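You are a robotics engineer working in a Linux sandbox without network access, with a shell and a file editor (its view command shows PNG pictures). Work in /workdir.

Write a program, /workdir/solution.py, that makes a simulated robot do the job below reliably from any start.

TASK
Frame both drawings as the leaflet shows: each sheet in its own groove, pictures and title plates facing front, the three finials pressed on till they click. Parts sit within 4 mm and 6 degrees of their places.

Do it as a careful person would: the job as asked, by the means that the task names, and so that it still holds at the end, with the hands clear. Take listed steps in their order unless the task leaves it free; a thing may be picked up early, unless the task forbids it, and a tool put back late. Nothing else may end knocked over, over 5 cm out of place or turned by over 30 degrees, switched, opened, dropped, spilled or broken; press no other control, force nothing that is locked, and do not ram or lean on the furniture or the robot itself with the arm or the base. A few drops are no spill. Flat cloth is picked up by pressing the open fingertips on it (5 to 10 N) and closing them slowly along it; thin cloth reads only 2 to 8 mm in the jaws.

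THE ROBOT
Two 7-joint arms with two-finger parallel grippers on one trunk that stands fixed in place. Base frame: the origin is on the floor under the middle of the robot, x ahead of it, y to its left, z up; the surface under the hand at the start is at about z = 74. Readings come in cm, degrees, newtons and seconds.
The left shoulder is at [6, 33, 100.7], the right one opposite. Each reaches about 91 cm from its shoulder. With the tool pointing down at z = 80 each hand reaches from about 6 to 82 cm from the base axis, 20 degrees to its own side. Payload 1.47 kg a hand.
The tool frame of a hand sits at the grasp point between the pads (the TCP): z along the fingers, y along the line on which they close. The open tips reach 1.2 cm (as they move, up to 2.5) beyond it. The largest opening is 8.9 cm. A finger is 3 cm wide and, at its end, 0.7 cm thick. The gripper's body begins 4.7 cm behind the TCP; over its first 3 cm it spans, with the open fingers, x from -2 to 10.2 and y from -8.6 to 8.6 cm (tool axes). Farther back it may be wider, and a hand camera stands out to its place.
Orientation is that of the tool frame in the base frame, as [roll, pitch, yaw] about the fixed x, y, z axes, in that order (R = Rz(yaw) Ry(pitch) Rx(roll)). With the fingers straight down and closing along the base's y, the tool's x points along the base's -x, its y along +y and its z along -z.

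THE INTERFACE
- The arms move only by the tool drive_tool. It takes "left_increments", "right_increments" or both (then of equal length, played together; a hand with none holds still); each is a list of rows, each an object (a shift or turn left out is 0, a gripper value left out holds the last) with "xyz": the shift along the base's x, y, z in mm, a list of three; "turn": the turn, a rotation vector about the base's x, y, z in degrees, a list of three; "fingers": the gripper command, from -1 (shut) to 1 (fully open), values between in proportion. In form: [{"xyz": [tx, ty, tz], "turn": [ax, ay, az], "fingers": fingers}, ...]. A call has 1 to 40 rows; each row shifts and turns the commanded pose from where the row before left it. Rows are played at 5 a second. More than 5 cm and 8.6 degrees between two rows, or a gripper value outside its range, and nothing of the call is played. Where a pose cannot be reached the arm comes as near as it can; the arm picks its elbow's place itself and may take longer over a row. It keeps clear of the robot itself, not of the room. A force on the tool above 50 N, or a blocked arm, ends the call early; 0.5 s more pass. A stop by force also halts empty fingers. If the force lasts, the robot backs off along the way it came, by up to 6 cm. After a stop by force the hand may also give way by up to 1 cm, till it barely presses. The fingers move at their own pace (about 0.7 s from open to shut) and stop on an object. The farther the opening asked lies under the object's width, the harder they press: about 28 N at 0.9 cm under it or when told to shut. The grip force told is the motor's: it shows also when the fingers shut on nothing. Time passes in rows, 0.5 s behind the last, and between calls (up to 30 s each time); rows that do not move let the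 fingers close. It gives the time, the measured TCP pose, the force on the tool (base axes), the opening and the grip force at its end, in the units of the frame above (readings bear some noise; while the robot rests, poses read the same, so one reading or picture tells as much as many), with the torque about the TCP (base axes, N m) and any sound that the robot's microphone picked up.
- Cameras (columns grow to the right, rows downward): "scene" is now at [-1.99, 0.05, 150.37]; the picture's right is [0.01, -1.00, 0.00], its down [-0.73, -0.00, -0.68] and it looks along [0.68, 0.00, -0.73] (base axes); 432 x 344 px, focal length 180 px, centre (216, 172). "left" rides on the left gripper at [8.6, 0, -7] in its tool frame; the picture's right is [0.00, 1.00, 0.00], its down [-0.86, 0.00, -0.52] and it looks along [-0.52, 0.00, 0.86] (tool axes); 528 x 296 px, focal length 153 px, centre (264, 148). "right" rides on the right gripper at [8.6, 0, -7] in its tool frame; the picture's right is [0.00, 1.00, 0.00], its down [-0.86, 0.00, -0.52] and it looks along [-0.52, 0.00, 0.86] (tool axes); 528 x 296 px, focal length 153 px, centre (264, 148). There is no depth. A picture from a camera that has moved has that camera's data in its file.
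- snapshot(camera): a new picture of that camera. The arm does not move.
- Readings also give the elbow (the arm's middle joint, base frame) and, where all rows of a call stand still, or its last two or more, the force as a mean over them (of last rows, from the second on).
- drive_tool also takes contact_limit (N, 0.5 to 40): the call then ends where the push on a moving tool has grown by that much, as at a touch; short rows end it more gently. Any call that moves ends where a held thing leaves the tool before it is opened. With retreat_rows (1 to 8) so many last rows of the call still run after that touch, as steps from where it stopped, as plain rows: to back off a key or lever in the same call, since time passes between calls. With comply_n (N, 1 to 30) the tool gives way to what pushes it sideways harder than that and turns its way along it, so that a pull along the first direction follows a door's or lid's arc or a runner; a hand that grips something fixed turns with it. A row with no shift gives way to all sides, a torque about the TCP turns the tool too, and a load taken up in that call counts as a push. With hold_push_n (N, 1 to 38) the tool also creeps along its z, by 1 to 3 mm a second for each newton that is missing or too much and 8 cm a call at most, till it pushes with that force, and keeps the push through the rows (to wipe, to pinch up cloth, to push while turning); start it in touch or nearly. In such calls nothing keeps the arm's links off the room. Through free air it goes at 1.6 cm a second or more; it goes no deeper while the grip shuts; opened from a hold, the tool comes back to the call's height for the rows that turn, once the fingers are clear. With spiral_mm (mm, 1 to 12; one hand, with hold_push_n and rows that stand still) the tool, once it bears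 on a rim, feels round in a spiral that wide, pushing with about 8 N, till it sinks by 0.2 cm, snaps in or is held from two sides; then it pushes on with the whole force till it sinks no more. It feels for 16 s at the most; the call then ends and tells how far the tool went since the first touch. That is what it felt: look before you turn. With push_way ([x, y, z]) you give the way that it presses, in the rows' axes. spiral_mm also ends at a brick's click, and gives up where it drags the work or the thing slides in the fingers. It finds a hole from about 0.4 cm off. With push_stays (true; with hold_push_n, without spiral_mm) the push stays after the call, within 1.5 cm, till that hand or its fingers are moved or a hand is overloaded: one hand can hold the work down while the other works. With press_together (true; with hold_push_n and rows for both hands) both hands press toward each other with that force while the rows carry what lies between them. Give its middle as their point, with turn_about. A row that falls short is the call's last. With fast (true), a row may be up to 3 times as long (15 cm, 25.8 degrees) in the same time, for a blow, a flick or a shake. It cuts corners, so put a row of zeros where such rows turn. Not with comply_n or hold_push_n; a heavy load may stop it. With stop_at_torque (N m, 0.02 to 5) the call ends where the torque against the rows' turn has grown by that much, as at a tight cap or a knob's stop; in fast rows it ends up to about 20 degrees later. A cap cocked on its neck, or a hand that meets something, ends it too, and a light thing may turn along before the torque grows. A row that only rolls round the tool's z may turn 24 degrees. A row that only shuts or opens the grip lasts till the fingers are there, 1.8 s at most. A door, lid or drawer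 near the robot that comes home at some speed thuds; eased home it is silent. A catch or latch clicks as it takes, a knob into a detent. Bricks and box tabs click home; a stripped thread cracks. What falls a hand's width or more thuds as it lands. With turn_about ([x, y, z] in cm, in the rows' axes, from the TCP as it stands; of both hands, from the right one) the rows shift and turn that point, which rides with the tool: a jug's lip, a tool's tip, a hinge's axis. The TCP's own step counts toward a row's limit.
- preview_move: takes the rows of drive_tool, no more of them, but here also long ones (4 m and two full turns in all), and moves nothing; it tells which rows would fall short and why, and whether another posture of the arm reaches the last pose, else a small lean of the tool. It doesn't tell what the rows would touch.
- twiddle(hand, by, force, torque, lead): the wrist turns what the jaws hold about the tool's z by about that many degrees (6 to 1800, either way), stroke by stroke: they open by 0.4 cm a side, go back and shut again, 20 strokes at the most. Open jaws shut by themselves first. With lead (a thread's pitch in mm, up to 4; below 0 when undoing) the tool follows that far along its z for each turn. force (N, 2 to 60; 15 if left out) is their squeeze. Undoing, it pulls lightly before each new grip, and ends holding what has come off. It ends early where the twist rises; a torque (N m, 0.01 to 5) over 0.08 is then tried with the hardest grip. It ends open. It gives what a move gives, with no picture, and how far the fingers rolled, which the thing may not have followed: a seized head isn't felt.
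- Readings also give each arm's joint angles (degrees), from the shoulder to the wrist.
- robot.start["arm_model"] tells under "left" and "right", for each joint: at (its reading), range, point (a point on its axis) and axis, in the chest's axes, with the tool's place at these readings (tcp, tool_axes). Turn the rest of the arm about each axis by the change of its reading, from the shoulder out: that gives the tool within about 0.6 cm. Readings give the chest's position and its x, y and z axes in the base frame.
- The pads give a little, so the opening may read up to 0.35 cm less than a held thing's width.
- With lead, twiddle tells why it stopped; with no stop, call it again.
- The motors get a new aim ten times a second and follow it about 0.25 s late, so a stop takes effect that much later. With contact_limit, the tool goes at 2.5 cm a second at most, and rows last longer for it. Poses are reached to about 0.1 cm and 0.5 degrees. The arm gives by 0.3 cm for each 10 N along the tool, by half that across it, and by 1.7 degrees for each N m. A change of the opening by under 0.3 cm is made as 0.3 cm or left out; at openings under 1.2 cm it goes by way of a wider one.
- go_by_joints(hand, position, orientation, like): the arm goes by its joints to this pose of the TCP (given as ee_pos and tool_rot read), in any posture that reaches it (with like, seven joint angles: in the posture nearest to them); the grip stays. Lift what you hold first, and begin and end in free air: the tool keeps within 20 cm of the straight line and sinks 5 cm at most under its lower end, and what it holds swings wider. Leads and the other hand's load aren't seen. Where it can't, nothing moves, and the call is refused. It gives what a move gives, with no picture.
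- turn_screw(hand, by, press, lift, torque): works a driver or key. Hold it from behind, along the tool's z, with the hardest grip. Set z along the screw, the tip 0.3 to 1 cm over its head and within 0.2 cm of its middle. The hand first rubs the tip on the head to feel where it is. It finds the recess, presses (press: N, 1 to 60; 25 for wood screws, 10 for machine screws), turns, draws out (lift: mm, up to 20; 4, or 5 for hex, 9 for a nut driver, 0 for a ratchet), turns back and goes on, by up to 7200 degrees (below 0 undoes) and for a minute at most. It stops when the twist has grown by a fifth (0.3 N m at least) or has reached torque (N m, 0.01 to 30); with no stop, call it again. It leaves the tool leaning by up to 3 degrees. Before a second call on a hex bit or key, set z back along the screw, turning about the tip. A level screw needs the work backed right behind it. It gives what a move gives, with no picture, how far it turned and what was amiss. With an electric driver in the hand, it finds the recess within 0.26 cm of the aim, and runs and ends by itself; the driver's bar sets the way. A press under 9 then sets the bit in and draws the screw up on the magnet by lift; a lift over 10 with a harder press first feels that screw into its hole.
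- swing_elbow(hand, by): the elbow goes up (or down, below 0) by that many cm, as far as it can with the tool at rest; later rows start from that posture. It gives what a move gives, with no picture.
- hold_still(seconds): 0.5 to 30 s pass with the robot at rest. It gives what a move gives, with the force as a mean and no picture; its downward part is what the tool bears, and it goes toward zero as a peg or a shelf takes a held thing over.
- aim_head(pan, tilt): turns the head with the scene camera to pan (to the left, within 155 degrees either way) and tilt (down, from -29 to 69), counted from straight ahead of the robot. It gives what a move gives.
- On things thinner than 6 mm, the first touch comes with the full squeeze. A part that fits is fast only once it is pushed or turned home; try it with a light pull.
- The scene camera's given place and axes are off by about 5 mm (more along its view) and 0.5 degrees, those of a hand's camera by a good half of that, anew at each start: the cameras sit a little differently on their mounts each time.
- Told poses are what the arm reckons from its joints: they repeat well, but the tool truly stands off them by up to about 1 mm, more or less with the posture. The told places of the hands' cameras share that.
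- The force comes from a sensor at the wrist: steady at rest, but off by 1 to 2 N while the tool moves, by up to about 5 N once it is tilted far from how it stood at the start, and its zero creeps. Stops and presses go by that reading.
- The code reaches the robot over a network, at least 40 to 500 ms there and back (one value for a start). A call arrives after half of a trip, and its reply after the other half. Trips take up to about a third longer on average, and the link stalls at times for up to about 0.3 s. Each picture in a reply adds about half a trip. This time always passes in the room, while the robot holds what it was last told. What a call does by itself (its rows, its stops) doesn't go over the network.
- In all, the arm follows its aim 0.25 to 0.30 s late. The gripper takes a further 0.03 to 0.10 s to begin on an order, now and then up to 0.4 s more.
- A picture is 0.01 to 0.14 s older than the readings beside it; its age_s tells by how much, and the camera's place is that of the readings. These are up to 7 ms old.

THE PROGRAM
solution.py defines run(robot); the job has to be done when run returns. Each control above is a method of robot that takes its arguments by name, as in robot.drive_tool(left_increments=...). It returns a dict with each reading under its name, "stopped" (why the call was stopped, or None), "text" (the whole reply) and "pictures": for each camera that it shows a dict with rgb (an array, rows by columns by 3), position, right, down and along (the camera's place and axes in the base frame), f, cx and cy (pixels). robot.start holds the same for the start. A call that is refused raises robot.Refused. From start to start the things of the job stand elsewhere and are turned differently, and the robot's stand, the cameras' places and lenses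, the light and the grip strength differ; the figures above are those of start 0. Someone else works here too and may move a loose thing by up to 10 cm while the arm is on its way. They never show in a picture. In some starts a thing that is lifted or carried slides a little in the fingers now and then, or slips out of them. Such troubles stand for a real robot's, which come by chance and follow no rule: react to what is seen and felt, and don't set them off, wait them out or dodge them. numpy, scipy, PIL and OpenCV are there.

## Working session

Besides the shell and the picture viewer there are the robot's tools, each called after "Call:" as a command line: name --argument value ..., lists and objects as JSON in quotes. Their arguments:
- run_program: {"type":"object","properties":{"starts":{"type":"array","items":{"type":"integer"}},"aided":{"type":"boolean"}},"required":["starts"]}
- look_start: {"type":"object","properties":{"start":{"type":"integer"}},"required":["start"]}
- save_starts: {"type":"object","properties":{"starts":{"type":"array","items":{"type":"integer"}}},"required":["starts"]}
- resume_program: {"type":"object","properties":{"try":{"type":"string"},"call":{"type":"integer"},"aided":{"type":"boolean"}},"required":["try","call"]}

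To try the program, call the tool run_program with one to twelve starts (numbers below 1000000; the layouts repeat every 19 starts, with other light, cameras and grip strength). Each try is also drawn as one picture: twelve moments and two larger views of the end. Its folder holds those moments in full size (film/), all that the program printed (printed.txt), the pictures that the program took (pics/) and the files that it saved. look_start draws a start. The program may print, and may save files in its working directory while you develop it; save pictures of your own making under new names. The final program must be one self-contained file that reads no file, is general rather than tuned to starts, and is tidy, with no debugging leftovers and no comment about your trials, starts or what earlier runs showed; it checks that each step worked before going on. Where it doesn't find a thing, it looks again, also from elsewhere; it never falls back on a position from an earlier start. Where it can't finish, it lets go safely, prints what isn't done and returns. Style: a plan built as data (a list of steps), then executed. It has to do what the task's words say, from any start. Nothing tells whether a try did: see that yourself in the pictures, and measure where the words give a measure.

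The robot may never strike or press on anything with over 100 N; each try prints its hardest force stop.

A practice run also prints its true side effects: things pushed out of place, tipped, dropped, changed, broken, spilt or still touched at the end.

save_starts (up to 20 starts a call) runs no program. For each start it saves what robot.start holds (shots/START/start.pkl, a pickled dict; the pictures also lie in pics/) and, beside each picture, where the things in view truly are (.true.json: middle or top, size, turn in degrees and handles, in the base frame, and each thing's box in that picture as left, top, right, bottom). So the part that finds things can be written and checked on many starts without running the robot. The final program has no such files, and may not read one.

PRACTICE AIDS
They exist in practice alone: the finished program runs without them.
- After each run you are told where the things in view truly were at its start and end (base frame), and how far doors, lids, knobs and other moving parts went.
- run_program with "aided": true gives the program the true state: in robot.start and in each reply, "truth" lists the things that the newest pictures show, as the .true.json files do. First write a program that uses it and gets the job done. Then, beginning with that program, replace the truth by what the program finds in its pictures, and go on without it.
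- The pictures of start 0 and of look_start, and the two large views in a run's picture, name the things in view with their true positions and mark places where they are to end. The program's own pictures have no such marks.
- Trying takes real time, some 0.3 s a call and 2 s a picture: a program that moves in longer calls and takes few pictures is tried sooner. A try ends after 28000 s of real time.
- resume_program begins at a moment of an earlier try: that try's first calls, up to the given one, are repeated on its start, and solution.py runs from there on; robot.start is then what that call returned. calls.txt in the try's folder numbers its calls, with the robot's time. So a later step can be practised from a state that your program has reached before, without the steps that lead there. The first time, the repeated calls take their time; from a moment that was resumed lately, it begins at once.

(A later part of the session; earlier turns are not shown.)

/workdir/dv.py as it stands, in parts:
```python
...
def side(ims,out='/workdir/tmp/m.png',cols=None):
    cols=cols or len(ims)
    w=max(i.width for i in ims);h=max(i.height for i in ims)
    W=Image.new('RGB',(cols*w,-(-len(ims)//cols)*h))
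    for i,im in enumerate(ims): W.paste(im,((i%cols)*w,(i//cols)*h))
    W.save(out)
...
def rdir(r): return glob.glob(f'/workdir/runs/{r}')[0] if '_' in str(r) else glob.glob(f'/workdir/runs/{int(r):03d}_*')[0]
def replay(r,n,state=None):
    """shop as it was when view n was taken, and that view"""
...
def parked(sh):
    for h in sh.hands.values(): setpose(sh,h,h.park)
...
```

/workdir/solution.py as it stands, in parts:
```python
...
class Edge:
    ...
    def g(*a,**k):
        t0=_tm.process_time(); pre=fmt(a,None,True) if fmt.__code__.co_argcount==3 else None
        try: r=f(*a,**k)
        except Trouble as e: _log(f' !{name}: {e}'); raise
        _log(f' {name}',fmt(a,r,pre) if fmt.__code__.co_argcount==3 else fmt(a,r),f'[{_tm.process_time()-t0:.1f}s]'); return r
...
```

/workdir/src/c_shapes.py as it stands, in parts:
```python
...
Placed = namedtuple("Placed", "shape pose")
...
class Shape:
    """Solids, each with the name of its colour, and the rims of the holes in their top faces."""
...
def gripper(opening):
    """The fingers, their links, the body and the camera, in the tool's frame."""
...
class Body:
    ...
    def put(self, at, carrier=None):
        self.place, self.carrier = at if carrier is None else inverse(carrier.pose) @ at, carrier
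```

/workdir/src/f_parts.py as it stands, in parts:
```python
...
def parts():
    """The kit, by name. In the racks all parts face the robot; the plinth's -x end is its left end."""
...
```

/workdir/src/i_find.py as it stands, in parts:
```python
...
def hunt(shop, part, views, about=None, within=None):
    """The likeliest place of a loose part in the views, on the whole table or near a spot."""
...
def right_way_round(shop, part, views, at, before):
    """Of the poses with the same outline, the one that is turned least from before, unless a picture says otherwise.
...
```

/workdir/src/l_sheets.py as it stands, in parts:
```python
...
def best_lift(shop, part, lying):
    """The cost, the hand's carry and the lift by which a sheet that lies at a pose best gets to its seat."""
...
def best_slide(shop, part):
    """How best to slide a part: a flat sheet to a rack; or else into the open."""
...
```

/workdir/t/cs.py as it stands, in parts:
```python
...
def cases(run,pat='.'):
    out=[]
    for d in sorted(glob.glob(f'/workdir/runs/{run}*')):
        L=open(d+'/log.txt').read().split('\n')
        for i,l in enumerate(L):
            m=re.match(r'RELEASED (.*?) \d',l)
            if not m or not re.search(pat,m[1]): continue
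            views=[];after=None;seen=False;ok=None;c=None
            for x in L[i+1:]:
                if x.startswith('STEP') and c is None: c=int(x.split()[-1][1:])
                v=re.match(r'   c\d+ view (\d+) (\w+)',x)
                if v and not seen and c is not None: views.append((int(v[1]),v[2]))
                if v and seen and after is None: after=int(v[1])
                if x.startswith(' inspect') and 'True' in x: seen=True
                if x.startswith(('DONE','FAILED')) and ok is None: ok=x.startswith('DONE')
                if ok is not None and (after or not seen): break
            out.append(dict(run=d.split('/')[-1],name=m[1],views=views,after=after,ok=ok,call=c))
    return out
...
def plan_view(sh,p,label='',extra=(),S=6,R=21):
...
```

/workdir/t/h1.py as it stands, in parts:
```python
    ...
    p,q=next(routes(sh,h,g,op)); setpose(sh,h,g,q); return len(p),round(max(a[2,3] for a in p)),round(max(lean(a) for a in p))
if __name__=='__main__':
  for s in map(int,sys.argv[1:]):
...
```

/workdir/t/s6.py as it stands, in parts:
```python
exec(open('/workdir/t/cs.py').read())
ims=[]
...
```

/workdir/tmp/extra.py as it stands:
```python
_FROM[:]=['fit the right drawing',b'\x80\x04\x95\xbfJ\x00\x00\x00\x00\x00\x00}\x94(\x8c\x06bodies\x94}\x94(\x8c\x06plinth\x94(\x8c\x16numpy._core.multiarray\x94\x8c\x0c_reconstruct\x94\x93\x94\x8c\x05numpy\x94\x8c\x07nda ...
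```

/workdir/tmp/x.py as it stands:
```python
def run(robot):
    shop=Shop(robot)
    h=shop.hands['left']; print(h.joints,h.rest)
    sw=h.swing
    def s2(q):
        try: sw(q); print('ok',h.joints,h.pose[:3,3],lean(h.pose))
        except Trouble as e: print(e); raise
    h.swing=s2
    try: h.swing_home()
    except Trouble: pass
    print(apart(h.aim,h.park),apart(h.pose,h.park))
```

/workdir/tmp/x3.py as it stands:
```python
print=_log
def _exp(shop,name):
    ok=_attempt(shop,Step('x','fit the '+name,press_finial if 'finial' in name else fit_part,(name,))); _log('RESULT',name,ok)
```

```bash
cd /workdir; cat > t/s7.py <<'E'
exec(open('/workdir/t/cs.py').read())
def at_step(run,name,k):
    L=open(rdir(run)+'/log.txt').read(); i=[m.start() for m in re.finditer(r' inspect .*True',L)][k]
    ns=[int(x) for x in re.findall(r'view (\d+) [lr]',L[:i])][-2:]
    sh,_=replay(run,ns[-1]); V=[replay(run,n)[1] for n in ns]; parked(sh); p=sh.parts[name]
    s=hunt(sh,p,V,p.middle,13); p.put(right_way_round(sh,p,V,s.pose,p.pose)); return sh,p
if __name__=='__main__' and not sys.argv[0].endswith('x.py'):
  ims=[]
  for run,name,k in (('045_*','right backing',1),('045_*','right backing',4),('046_*','left drawing',3),('046_*','left drawing',5)):
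    sh,p=at_step(run,name,k); r=best_slide(sh,p); g=gripper(r.hold.opening); tips=Shape(*[('b',g.solids[i]) for i in (0,3,8)])
    print(run,k,best_lift(sh,p,p.pose)[0],best_lift(sh,p,r.course[-1])[0],len(r.course))
    ims.append(plan_view(sh,p,run,[Placed(p.shape,c) for c in r.course[2::3]+r.course[-1:]]+[Placed(tips,r.course[0]@r.hold.tool)],S=8))
  side(ims,cols=4)
E
./py t/s7.py; grep -A6 'best_slide' runs/045*/log.txt | grep 'drive' | sed -n 6,12p | cut -c1-130;  grep -A7 'best_slide' runs/049*/log.txt | grep 'drive' | sed -n 2,12p | cut -c1-130; grep -B8 'not be raised' runs/044*/log.txt | cut -c1-130
```

```text
045_* 1 inf 4.670118535266985 17
045_* 4 inf 4.658106507592952 7
046_* 3 inf 8.993060601559147 3
046_* 5 inf 8.993060601559147 2
   c248 t454.7 drive r n1 [68.23, 0.59, 77.7] F [-0.1, 0.7, 0.9] op 5.97  
   c256 t489.6 drive l n12 [66.31, 5.07, 88.77] F [0.4, -0.2, 0.3] op 8.88  
   c257 t498.4 drive l n40 [66.34, 5.13, 76.77] F [0.4, -0.2, 0.3] op 8.88  
   c258 t500.2 drive l n11 [66.33, 5.09, 75.69] F [0.1, -0.2, 1.1] op 8.88 stopped in row 6 (left hand): the force on th 
   c259 t509.0 drive l n40 [69.24, 5.44, 75.45] F [2.4, -2.3, 5.8] op 8.99  
   c260 t510.4 drive l n3 [68.3, 6.1, 75.41] F [4.1, -2.7, 4.8] op 8.99  
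   c261 t511.5 drive l n1 [68.0, 6.31, 76.38] F [0.5, -0.1, 0.5] op 8.88  
   c262 t617.2 drive l n39 [48.06, -8.97, 82.19] F [-0.5, -0.4, -0.1] op 0.0  
   c263 t620.5 drive l n12 [48.01, -9.25, 79.0] F [-0.3, -0.4, 0.0] op 0.0 stopped in row 12 (left hand): the force on t 
   c264 t621.6 drive l n2 [48.01, -9.23, 79.16] F [-0.2, -0.2, -0.3] op 0.0  
   c265 t627.5 drive l n26 [43.61, -21.48, 79.1] F [-0.2, -0.5, -0.5] op 0.0  
   c266 t628.4 drive l n1 [43.63, -21.42, 80.63] F [-0.4, -0.5, -0.6] op 0.0  
   c276 t665.0 drive r n17 [35.39, -38.77, 107.19] F [0.3, 0.7, 0.1] op 8.87  
   c278 t679.4 drive l n39 [48.77, -9.85, 93.09] F [-0.5, -0.5, -0.5] op 0.0  
   c279 t688.0 drive l n40 [48.75, -9.89, 81.1] F [-0.3, -0.7, -0.2] op 0.0  
   c280 t690.5 drive l n8 [48.75, -9.85, 79.01] F [-0.6, -0.4, 0.0] op 0.0 stopped in row 8 (left hand): the force on th 
   c281 t691.5 drive l n2 [48.75, -9.87, 79.14] F [-0.1, -0.7, -0.3] op 0.0  
   c282 t697.4 drive l n26 [44.37, -21.99, 79.09] F [-0.1, -0.3, -0.5] op 0.0  
   c176 t445.9 drive l n27 [33.34, -26.92, 79.09] F [0.1, 0.4, -0.6] op 4.0  
   c177 t446.9 drive l n2 [33.32, -26.89, 79.04] F [0.3, 0.6, -0.3] op 4.0  
   c178 t450.8 drive l n16 [33.33, -26.91, 76.45] F [0.2, 0.6, 0.1] op 4.0 stopped in row 16 (left hand): the force on t 
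   c179 t453.6 drive l n10 [37.29, -26.85, 76.64] F [-0.8, 0.1, 2.0] op 4.0  
   c180 t462.0 drive l n36 [47.68, -26.84, 88.22] F [0.1, 0.7, -0.4] op 4.0  
   c181 t463.5 drive l n4 [48.61, -26.85, 87.42] F [0.1, 0.5, -0.3] op 4.0  
   c182 t464.8 drive l n1 [48.64, -26.85, 87.5] F [0.4, 0.5, -0.3] op 0.0  
   c183 t466.5 drive l n5 [48.65, -26.88, 90.54] F [0.1, 0.8, -0.3] op 4.0  
fit the right backing: the right backing could not be raised
```

View /workdir/tmp/m.png

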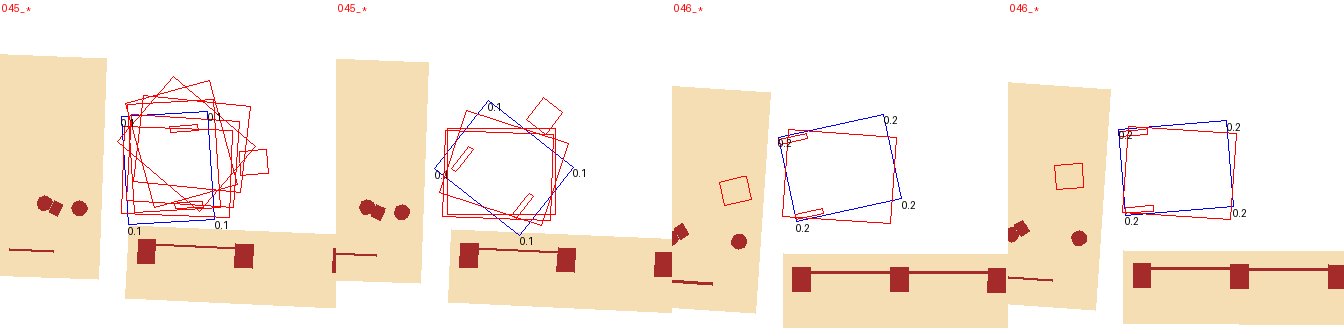

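```bash
cd /workdir; ls; wc -l src/*.py; cat mk.sh go.sh lg.sh
```

```text
cases.py
dev0.py
devlog.py
dv.py
ed.py
geo.py
go.sh
kin.py
lg.sh
lib0.py
mk.sh
mont.py
old
pics
py
res.py
runs
shots
solution.py
src
start0
sumlog.py
t
tmp
tools.py
   124 src/a_base.py
   192 src/b_arm.py
   233 src/c_shapes.py
   237 src/d_sight.py
    88 src/e_hunt.py
   136 src/f_parts.py
    73 src/g_shop.py
   185 src/h_motion.py
   326 src/i_find.py
   149 src/j_plinth.py
   323 src/k_fit.py
   242 src/l_sheets.py
    78 src/z_plan.py
  2386 total
#!/bin/bash
# usage: mk.sh [extra.py ...]  -> solution.py (sources + logging)
cat src/[a-z]_*.py devlog.py "$@" > solution.py
# usage: go.sh RUN:CALL ...   (step words are taken from the log's STEP line of that call)
cd /workdir; ./py - "$@" <<'P'
import sys,glob,re
D={}
for a in sys.argv[1:]:
    r,c=a.split(':'); d=glob.glob(f'/workdir/runs/{r}')[0]
    w=re.findall(r'STEP (.*) c'+c+r'\n',open(d+'/log.txt').read())[-1]
    t=float(re.search(r'^'+c+r' (\S+) s',open(d+'/calls.txt').read(),re.M)[1])
    D[t]=(w,open(f'{d}/state_c{c}.pkl','rb').read(),int(c)); print(r,c,w)
open('/workdir/tmp/extra.py','w').write(f'''_CASES={D!r}
_run3=run
def run(robot):
    w,s,c=_CASES[min(_CASES,key=lambda t:abs(t-robot.start["t"]))]; _FROM[:]=[w,s]; _N[1]=c; _W[0]=w; _run3(robot)
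_W=[None]
def _once(shop,name):
    try: _exp(shop,name)
    except Trouble as e: _log('TROUBLE',e)
    raise SystemExit
_mp=make_plan
def make_plan(): return [s._replace(action=_once) if s.words==_W[0] else s for s in _mp()]
''')
P
./mk.sh tmp/extra.py ${X:-tmp/x3.py}
# short log of a run: lg.sh 040 [n]
grep -v '^   c\|best_way_round\|resemblance\|find_stand\|anchor\|stripes\|best_lift\|presence\|measure\|choose_carry F\| drag \|REGAIN\|^calls\|^STEP' /workdir/runs/$1*/log.txt | awk '/^ hunt/{h=$0;next} /^ inspect/{if(h)print h; h=""} {print}' | sed 's/ \[[0-9.]*s\]//; s/  */ /g; s/\(left\|right\) \(drawing\|backing\|mount\|pane\|title plate\|finial\) //' | cut -c1-130 | head -${2:-40}
```

```bash
cd /workdir; cat src/a_base.py src/b_arm.py src/c_shapes.py
```

```text
"""Builds the standing double picture frame of the leaflet.

Lengths are in cm and angles in degrees; poses are 4 x 4 matrices in the base frame.
"""
import contextlib
import functools
import itertools
from collections import namedtuple

import cv2
import numpy as np
from scipy import sparse
from scipy.sparse.csgraph import dijkstra
from scipy.spatial import ConvexHull
from scipy.spatial.transform import Rotation

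# ---------------------------------------------------------------------------- poses

X, Y, Z = np.eye(3)
SAME = np.eye(4)


class Trouble(Exception):
    """Something did not go as planned; the step at hand may be tried again."""


class Slipped(Trouble):
    """The thing in the hand is gone."""


class Blocked(Trouble):
    """Something stands in the way; other steps may clear it."""


def unit(v):
    v = np.asarray(v, float)
    return v / np.linalg.norm(v)


def pose(place=(0, 0, 0), axes=None):
    result = np.eye(4)
    result[:3, 3] = place
    if axes is not None:
        result[:3, :3] = axes
    return result


def shift(x=0.0, y=0.0, z=0.0):
    return pose((x, y, z))


def spin(axis, degrees):
    return pose(axes=Rotation.from_rotvec(unit(axis) * degrees, degrees=True).as_matrix())


def inverse(a):
    return pose(-a[:3, :3].T @ a[:3, 3], a[:3, :3].T)


def apply(a, points):
    return np.asarray(points, float) @ a[:3, :3].T + a[:3, 3]


def moved(a, by):
    return pose(a[:3, 3] + by, a[:3, :3])


def at_height(a, z):
    return moved(a, Z * (z - a[2, 3]))


def levelled(a, z):
    """The pose that stands upright at a height, where and as turned as the given one."""
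    return at_height(pose(a[:3, 3]) @ spin(Z, bearing(a[:3, 0])), z)


def twist(six):
    """The pose of a shift (three values) and a rotation vector in degrees (three more), or many such poses."""
    result = np.tile(SAME, np.shape(six)[:-1] + (1, 1))
    result[..., :3, 3] = six[..., :3]
    result[..., :3, :3] = Rotation.from_rotvec(six[..., 3:], degrees=True).as_matrix()
    return result


def untwist(a):
    return np.r_[a[:3, 3], Rotation.from_matrix(a[:3, :3]).as_rotvec(degrees=True)]


def between(a, b):
    """The shift and the turn, in base axes, that lead from pose a to pose b."""
    return b[:3, 3] - a[:3, 3], Rotation.from_matrix(b[:3, :3] @ a[:3, :3].T).as_rotvec(degrees=True)


def apart(a, b):
    return tuple(float(np.linalg.norm(part)) for part in between(a, b))


def blend(a, b, share):
    way, turn = between(a, b)
    return pose(a[:3, 3] + share * way, Rotation.from_rotvec(share * turn, degrees=True).as_matrix() @ a[:3, :3])


def wrap(degrees):
    return (degrees + 180.0) % 360.0 - 180.0


def bearing(v):
    return float(np.degrees(np.arctan2(v[1], v[0])))


def heading(degrees):
    return np.array([np.cos(np.radians(degrees)), np.sin(np.radians(degrees)), 0.0])


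def frame(place, z, x):
    """The pose at a place with this z axis and its x axis as near to x as can be."""
    z = unit(z)
    x = unit(x - z * np.dot(x, z))
    return pose(place, np.column_stack([x, np.cross(z, x), z]))


def pointing_down(place, camera_side, lean=0.0):
    """A tool pose with the camera toward a bearing and the fingers leaning that way too."""
    return frame(place, -Z, heading(camera_side)) @ spin(Y, lean)


# ---------------------------------------------------------------------------- arms

FULL_OPENING = 8.9
ROW_SHIFT, ROW_TURN, MOST_ROWS = 4.0, 8.0, 40
ARM_LENGTH, WRIST_BACK, WRIST_ASIDE = 63.6, 24.7, 7.6


def tip_reach(opening):
    """How far the fingertips stand beyond the TCP."""
    return float(np.interp(opening, [0, 1, 2, 3, 4, 6, 7.5, 8.9], [2.45, 2.52, 2.54, 2.5, 2.42, 2.13, 1.76, 1.24]))


class Chain:
    """The joints of one arm, to tell beforehand what it reaches."""

    def __init__(self, start, side):
        model = start["arm_model"][side]
        chest = pose(start["chest position"], np.array(start["chest axes"]).T)
        self.rest = np.array(model["at"])
        self.low, self.high = (np.array(model["range"], float) + (2, -2)).T
        self.low[3] = 35.0
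        self.points = apply(chest, model["point"])
        self.axes = np.array([unit(chest[:3, :3] @ axis) for axis in model["axis"]])
        axes = Rotation.from_matrix(np.array(model["tool_axes"]).T).as_matrix()
        self.tool = chest @ pose(model["tcp"], axes)

    def forward(self, joints):
        """The tool's pose, and a point and the direction of each joint's axis."""
        turns = Rotation.from_rotvec(self.axes * (joints - self.rest)[:, None], degrees=True).as_matrix()
        link, points, axes = np.eye(4), [], []
        for point, axis, turn in zip(self.points, self.axes, turns):
            points.append(apply(link, point))
            axes.append(link[:3, :3] @ axis)
            link = link @ pose(point - turn @ point, turn)
        return link @ self.tool, np.array(points), np.array(axes)

    def solve(self, goal, joints):
        """Joint angles near the given ones that reach the goal well inside their ranges, or None."""
        joints = np.array(joints, float)
        for _ in range(40):
            tool, points, axes = self.forward(joints)
            way, turn = between(tool, goal)
            if np.linalg.norm(way) < 0.05 and np.linalg.norm(turn) < 0.2:
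                return joints
            slope = np.vstack([np.radians(np.cross(axes, tool[:3, 3] - points)).T, 0.3 * axes.T])
            for _ in range(2):
                step = slope.T @ np.linalg.solve(slope @ slope.T + 2e-4 * np.eye(6), np.r_[way, 0.3 * turn])
                slope[:, ((joints <= self.low) & (step < 0)) | ((joints >= self.high) & (step > 0))] = 0
            joints = np.clip(joints + step * min(1.0, 25.0 / max(np.abs(step).max(), 1.0)), self.low, self.high)
        return None

    def follow(self, path, joints, leap=40):
        """The joint angles at the end of a path, or None where the arm does not go along it smoothly."""
        most_roll, least_wrist = max(75, abs(joints[2]) + 10), min(4, joints[5] - 5)
        for goal in path:
            before, joints = joints, self.solve(goal, joints)
            if joints is None or np.abs(joints - before).max() > leap or abs(joints[2]) > most_roll or joints[5] < least_wrist:
                return None
        return joints

    def within_reach(self, goal):
        """The goal, with the tool leaning outward as far as the arm needs that."""
        for _ in range(20):
            arm = apply(goal, -WRIST_BACK * Z) - self.points[0]
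            along = arm @ goal[:3, 2]
            if np.hypot(along, np.sqrt(arm @ arm - along ** 2) - WRIST_ASIDE) < ARM_LENGTH:
                break
            goal = pose(goal[:3, 3], (spin(np.cross(arm, Z), 1.5) @ goal)[:3, :3])
        return goal


def strain(joints):
    """How awkward a posture is."""
    _, _, roll, elbow, twirl, wrist, last = np.abs(joints)
    excess = np.array([roll - 30, elbow - 138, 50 - elbow, (twirl - 50) / 2, 30 - joints[5], wrist - 135, (last - 150) / 3])
    return 0.4 * excess.clip(0).sum()


def lean(tool):
    return float(np.degrees(np.arccos(np.clip(-tool[2, 2], -1, 1))))


def stations(start, *goals, pace=ROW_SHIFT, sweep=ROW_TURN):
    """Poses a row apart on straight lines through the goals."""
    path = []
    for goal in goals:
        way, turn = apart(start, goal)
        count = max(1, int(np.ceil(way / pace - 1e-3)), int(np.ceil(turn / sweep - 1e-3)))
        path += [blend(start, goal, (i + 1) / count) for i in range(count)]
        start = goal
    return path


class Hand:
    """One arm with its gripper. It keeps count of the pose that it was last told."""

    def __init__(self, link, side):
        self.link, self.side = link, side
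        self.sign = 1 if side == "left" else -1
        self.chain = Chain(link.robot.start, side)
        self.aim = self.pose
        self.park = pointing_down((34, 42 * self.sign, 110), 90 * self.sign)
        self.rest = self.chain.solve(self.park, (-18, -35, 0, 126, 0, 89, 72))

    def reading(self, name):
        return np.array(self.link.last[f"{self.side}_{name}"], float)

    @property
    def pose(self):
        return pose(self.reading("ee_pos"), Rotation.from_euler("xyz", self.reading("tool_rot"), degrees=True).as_matrix())

    @property
    def opening(self):
        return float(self.reading("opening"))

    @property
    def joints(self):
        return self.reading("joint angles")

    @property
    def force(self):
        return self.reading("contact_force")

    def drive(self, rows, **options):
        reply = self.link.call("drive_tool", **{f"{self.side}_increments": rows}, **options)
        if reply["stopped"] and "left the tool" in reply["stopped"]:
            self.aim = self.pose
            raise Slipped(f"the {self.side} hand lost what it held")
        return reply["stopped"]

    def move(self, *goals, pace=ROW_SHIFT, opening=None, rest=0, **options):
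        """Goes through the goals on straight lines; tells whether something stopped it."""
        path = [self.aim] + stations(self.aim, *goals, pace=pace, sweep=min(5 * pace, ROW_TURN))
        path += [path[-1]] * rest
        for first in range(0, len(path) - 1, MOST_ROWS):
            part = path[first:first + MOST_ROWS + 1]
            rows = [{"xyz": (10 * way).tolist(), "turn": turn.tolist()} for way, turn in map(between, part, part[1:])]
            if opening is not None:
                rows[0]["fingers"] = 2 * opening / FULL_OPENING - 1
            if self.drive(rows, **options):
                fine = [blend(a, b, share) for a, b in zip(part, part[1:]) for share in np.linspace(0, 1, 21)]
                self.aim = min(fine, key=lambda p: np.dot(apart(p, self.pose), (1.0, 0.05)))
                return True
            self.aim = part[-1]
        return False

    def corrected(self, goal):
        """The pose to tell the hand so that it comes to the goal, given by how much it misses its aim now."""
        return goal @ inverse(self.pose) @ self.aim

    def nudge(self, by, **options):
        return self.move(moved(self.aim, by), **options)

    def fingers(self, opening):
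        self.drive([{"fingers": 2 * opening / FULL_OPENING - 1}])

    def swing(self, joints):
        goal = self.chain.forward(np.array(joints, float))[0]
        self.link.call("go_by_joints", hand=self.side, position=goal[:3, 3].tolist(), like=list(map(float, joints)),
                       orientation=Rotation.from_matrix(goal[:3, :3]).as_euler("xyz", degrees=True).tolist())
        self.aim = goal

    def swing_home(self):
        """Goes to the park by the joints, which sets the posture anew. A twisted arm unwinds stretched out."""
        try:
            self.swing(self.rest)
        except Trouble:
            for joints in np.linspace(self.joints, self.rest, 3):
                self.swing((joints[0], 18, joints[2], 68, 0, 94, joints[6]))
            self.swing(self.rest)


class Link:
    """The robot with its last readings and the sounds heard since they were last asked for."""

    def __init__(self, robot):
        self.robot, self.last, self.sounds = robot, robot.start, []

    def call(self, name, **arguments):
        try:
            self.last = getattr(self.robot, name)(**arguments)
        except self.robot.Refused as refusal:
            raise Trouble(f"{name} was refused: {refusal}") from refusal
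        if self.last.get("heard"):
            self.sounds.append(str(self.last["heard"]))
        return self.last

    def heard(self, sound):
        sounds, self.sounds = self.sounds, []
        return any(sound in one for one in sounds)


# ---------------------------------------------------------------------------- shapes

Placed = namedtuple("Placed", "shape pose")


class Solid:
    """A convex lump. Each edge is a row of its two ends and the normals of its two faces."""

    def __init__(self, corners):
        self.corners = np.array(corners, float)
        hull = ConvexHull(self.corners)
        normals = hull.equations[:, :3]
        self.planes = np.unique(hull.equations.round(5), axis=0)
        self.low, self.high = self.corners.min(axis=0), self.corners.max(axis=0)
        self.edges = np.array([[*self.corners[np.delete(hull.simplices[face], k)], normals[face], normals[other]]
                               for face, others in enumerate(hull.neighbors) for k, other in enumerate(others)
                               if face < other and normals[face] @ normals[other] < 0.9999])

    def distance(self, points):
        """Roughly how far points lie outside; below zero inside."""
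        return (points @ self.planes[:, :3].T + self.planes[:, 3]).max(axis=-1)

    def hides(self, eye, points):
        """Which points lie behind or inside it, seen from the eye."""
        at_eye = self.planes[:, :3] @ eye + self.planes[:, 3] + 0.02
        at_point = points @ self.planes[:, :3].T + self.planes[:, 3] + 0.02
        with np.errstate(divide="ignore", invalid="ignore"):
            crossing = at_eye / (at_eye - at_point)
        enters = np.where(at_point < at_eye, crossing, 0.0).max(axis=1)
        leaves = np.where(at_point > at_eye, crossing, 1.0).min(axis=1)
        return (enters < leaves) & ~((at_eye > 0) & (at_point > 0)).any(axis=1)


def corners(xs, ys, zs):
    return np.array(list(itertools.product(xs, ys, zs)), float)


def box(width, depth, bottom, top, x=0.0, y=0.0):
    return Solid(corners((x - width / 2, x + width / 2), (y - depth / 2, y + depth / 2), (bottom, top)))


def circle(x, y, z, radius, count=12):
    return np.array([(x, y, z) + radius * heading(360 * i / count) for i in range(count)])


def oblong(x, y, z, width, depth):
    return np.array([(x + i * width / 2, y + j * depth / 2, z) for i, j in ((-1, -1), (1, -1), (1, 1), (-1, 1))])


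def turned(*rings):
    """A round solid about z, from rings given as (height, radius)."""
    return Solid(np.vstack([circle(0, 0, z, radius, 16) for z, radius in rings]))


class Shape:
    """Solids, each with the name of its colour, and the rims of the holes in their top faces."""

    def __init__(self, *pieces, holes=()):
        self.colours, self.solids = zip(*pieces)
        rims = [[a, b, Z, Z] for hole in holes for a, b in zip(hole, np.roll(hole, 1, axis=0))]
        self.edges = np.vstack([solid.edges for solid in self.solids] + [np.reshape(rims, (-1, 4, 3))])
        self.corners = np.vstack([solid.corners for solid in self.solids])
        self.low, self.high = self.corners.min(axis=0), self.corners.max(axis=0)
        self.middle = (self.low + self.high) / 2
        self.radius = np.linalg.norm(self.high - self.low) / 2
        self.flat = (self.high - self.low).min() < 0.5

    def distance(self, points):
        return np.min([solid.distance(points) for solid in self.solids], axis=0)

    def bulk(self):
        """For tests of clearance: sixteen corners of each solid, and the directions of all faces."""
        lumps = [solid if len(solid.corners) <= 16 else Solid(corners(*zip(solid.low, solid.high))) for solid in self.solids]
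        normals = np.vstack([solid.planes[:, :3] for solid in lumps])
        normals = np.unique((normals * np.sign(normals @ (1, 0.01, 0.1))[:, None]).round(3), axis=0)
        return np.array([np.resize(solid.corners, (16, 3)) for solid in lumps]), normals

    def filling(self):
        """Points spread through the solids that have the shape's main colour."""
        points = np.random.default_rng(0).uniform(self.low, self.high, (600, 3))
        main = [solid.distance(points) for colour, solid in zip(self.colours, self.solids) if colour == self.colours[0]]
        return points[np.min(main, axis=0) < 0][:80]

    def halo(self):
        """Points a little outside its outline as seen from the front."""
        points = np.random.default_rng(0).uniform(self.low - 1.2, self.high + 1.2, (1200, 3)) * (1, 0, 1)
        return points[abs(self.distance(points) - 0.8) < 0.4][:50]


TABLE = 74.0
POST_PITCH, POST_LINE, POST_HEIGHT, PIN_HEIGHT = 12.2, 1.4, 13.6, 2.1
SHEET_WIDTH, SHEET_HEIGHT, SHEET_THICKNESS, GROOVE_PITCH = 10.8, 13.5, 0.3, 0.62
PLATE_LINE, RAIL_THICKNESS = -3.1, 1.2

# Each shape has its origin where it bears on what carries it; its front is its -y side.
PLINTH = Shape(("walnut", box(29.0, 9.2, -2.25, 0)),
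               holes=[oblong(i * POST_PITCH, POST_LINE, 0, 1.3, 1.9) for i in (-1, 0, 1)]
               + [oblong(i * POST_PITCH / 2, PLATE_LINE, 0, 5.8, 0.45) for i in (-1, 1)])
POST = Shape(("walnut", box(2.2, 3.0, 0, POST_HEIGHT)), ("walnut", box(1.2, 1.8, -1.5, 0)),
             ("beech", turned((POST_HEIGHT, 0.4), (POST_HEIGHT + PIN_HEIGHT, 0.4))))
RAIL = Shape(("walnut", box(27.2, 3.2, 0, RAIL_THICKNESS)),
             holes=[circle(i * POST_PITCH, 0, RAIL_THICKNESS, 0.5) for i in (-1, 0, 1)])
FINIAL = Shape(("gold", turned((0, 0.84), (1.15, 0.84))),
               ("gold", turned((1.36, 0.55), (1.69, 0.84), (2.14, 0.95), (2.59, 0.84), (3.0, 0.4))))
TUFT = Shape(("cloth", box(3, 3, -1, 1)))


def sheet(colour):
    return Shape((colour, box(SHEET_WIDTH, SHEET_THICKNESS, 0, SHEET_HEIGHT)))


def window_mount(border=1.5):
    inner = SHEET_WIDTH - 2 * border
    sides = [box(border, SHEET_THICKNESS, 0, SHEET_HEIGHT, x=i * (SHEET_WIDTH - border) / 2) for i in (-1, 1)]
    bars = [box(inner, SHEET_THICKNESS, z, z + border) for z in (0, SHEET_HEIGHT - border)]
    return Shape(*[("green", solid) for solid in sides + bars])


def title_plate(colour):
    return Shape((colour, box(5.6, 0.3, -1.0, 1.8)))


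SHEET_SLOTS = {"drawing": -10.5, "mount": -6.0, "pane": -1.5, "backing": 3.0}


def rack(sign):
    slots = [oblong(x, 6 * sign, 0, 0.4, 11.0) for x in SHEET_SLOTS.values()]
    return Shape(("beech", box(27.7, 24.9, -1.65, 0)), holes=slots)


@functools.cache
def gripper(opening):
    """The fingers, their links, the body and the camera, in the tool's frame."""
    half, tip = opening / 2, tip_reach(opening)
    solids = []
    for side in (-1, 1):
        solids += [Solid(corners((-1.5, 1.5), (side * half, side * (half + 0.7)), (tip - 3.7, tip))),
                   Solid(corners((-1.5, 1.5), (side * half, side * (half + 1.35)), (tip - 3.7, tip - 1.3))),
                   Solid(np.vstack([corners((-1.5, 1.5), (side * half, side * (half + 2.0)), (tip - 3.5,)),
                                    corners((-1.5, 1.5), (side * 0.3, side * (half / 2 + 5.9)), (-4.7, -6.0))]))]
    solids += [Solid(np.vstack([corners((-2.3, 2.3), (-4.5, 4.5), (-4.7,)), corners((-3.3, 3.3), (-5.2, 5.2), (-7, -14))])),
               box(2.5, 3.8, -14, -8.5, x=-4.25), box(3.0, 3.0, -10, -6.4, x=9.6), box(8.0, 3.0, -12, -9, x=6)]
    return Shape(*[("black", solid) for solid in solids])


@functools.cache
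def limb(length):
    return Shape(("white", turned((-4, 6.0), (length + 4, 6.0))))


def limbs(chain, joints):
    """The upper arm, the forearm and the wrist as placed shapes."""
    tool, points, _ = chain.forward(joints)
    ends = [points[0], points[3], points[4], apply(tool, -19 * Z)]
    return [Placed(limb(round(np.linalg.norm(b - a))), frame(a, b - a, X + Y + Z / 7)) for a, b in zip(ends, ends[1:])]


def screened(eye, points, things):
    """Which points lie behind these placed shapes, seen from the eye."""
    rays = points - eye
    rays /= np.linalg.norm(rays, axis=1, keepdims=True)
    result = np.zeros(len(points), bool)
    for shape, at in things:
        to_middle = apply(at, shape.middle) - eye
        near = np.flatnonzero(to_middle @ to_middle - (rays @ to_middle) ** 2 < shape.radius ** 2)
        if len(near):
            back = inverse(at)
            local_eye, local = apply(back, eye), apply(back, points[near])
            for colour, solid in zip(shape.colours, shape.solids):
                if colour != "glass" and solid.distance(local_eye) > 0:
                    result[near] |= solid.hides(local_eye, local)
    return result


class Obstacles:
    """Placed shapes, each solid taken as the box around it."""

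    def __init__(self, things):
        self.frames = np.array([at @ pose((s.low + s.high) / 2) for shape, at in things for s in shape.solids])
        self.halves = np.array([(s.high - s.low) / 2 for shape, _ in things for s in shape.solids])

    def gap(self, shape, at, most=4.0):
        """How far a shape at this pose keeps from all of them; below zero where it overlaps one."""
        local = inverse(at) @ self.frames
        outside = np.abs(np.einsum("mji,mj->mi", local[:, :3, :3], shape.middle - local[:, :3, 3])) - self.halves
        near = np.linalg.norm(outside.clip(0), axis=1) < shape.radius + most
        if not near.any():
            return most
        lumps, normals = shape.bulk
        sides, middles = local[near, :3, :3].transpose(0, 2, 1), local[near, :3, 3]
        crossed = np.cross(sides[:, :, None], np.eye(3)).reshape(-1, 9, 3) + 1e-6
        axes = np.concatenate([sides, crossed, np.broadcast_to(normals, (len(sides),) + normals.shape)], axis=1)
        axes = axes / np.linalg.norm(axes, axis=2, keepdims=True)
        extent = (np.abs(axes @ sides.transpose(0, 2, 1)) * self.halves[near, None]).sum(axis=2)
        spans = (lumps @ axes.reshape(-1, 3).T - np.einsum("maj,mj->ma", axes, middles).ravel())
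        apartness = np.maximum(spans.min(axis=1), -spans.max(axis=1)).reshape(-1, *extent.shape) - extent
        return min(most, float(apartness.max(axis=2).min()))


class Body:
    """A thing of the job. Its place is kept relative to what carries it: another body, a hand or nothing."""

    def __init__(self, name, shape, place=None, carrier=None):
        self.name, self.shape, self.place, self.carrier = name, shape, place, carrier
        self.complaints, self.shunned = 0, []

    @property
    def known(self):
        return self.place is not None and getattr(self.carrier, "known", True)

    @property
    def pose(self):
        return self.place if self.carrier is None else self.carrier.pose @ self.place

    @property
    def middle(self):
        return apply(self.pose, self.shape.middle)

    @property
    def placed(self):
        return Placed(self.shape, self.pose)

    def failures(self, hand, tool):
        """The cost of a tool pose that has been tried on it in vain."""
        return 15 * sum(one is hand and np.dot(apart(tool, bad), (1, 0.1)) < 1.2 for one, bad in self.shunned)

    def put(self, at, carrier=None):
        self.place, self.carrier = at if carrier is None else inverse(carrier.pose) @ at, carrier
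```

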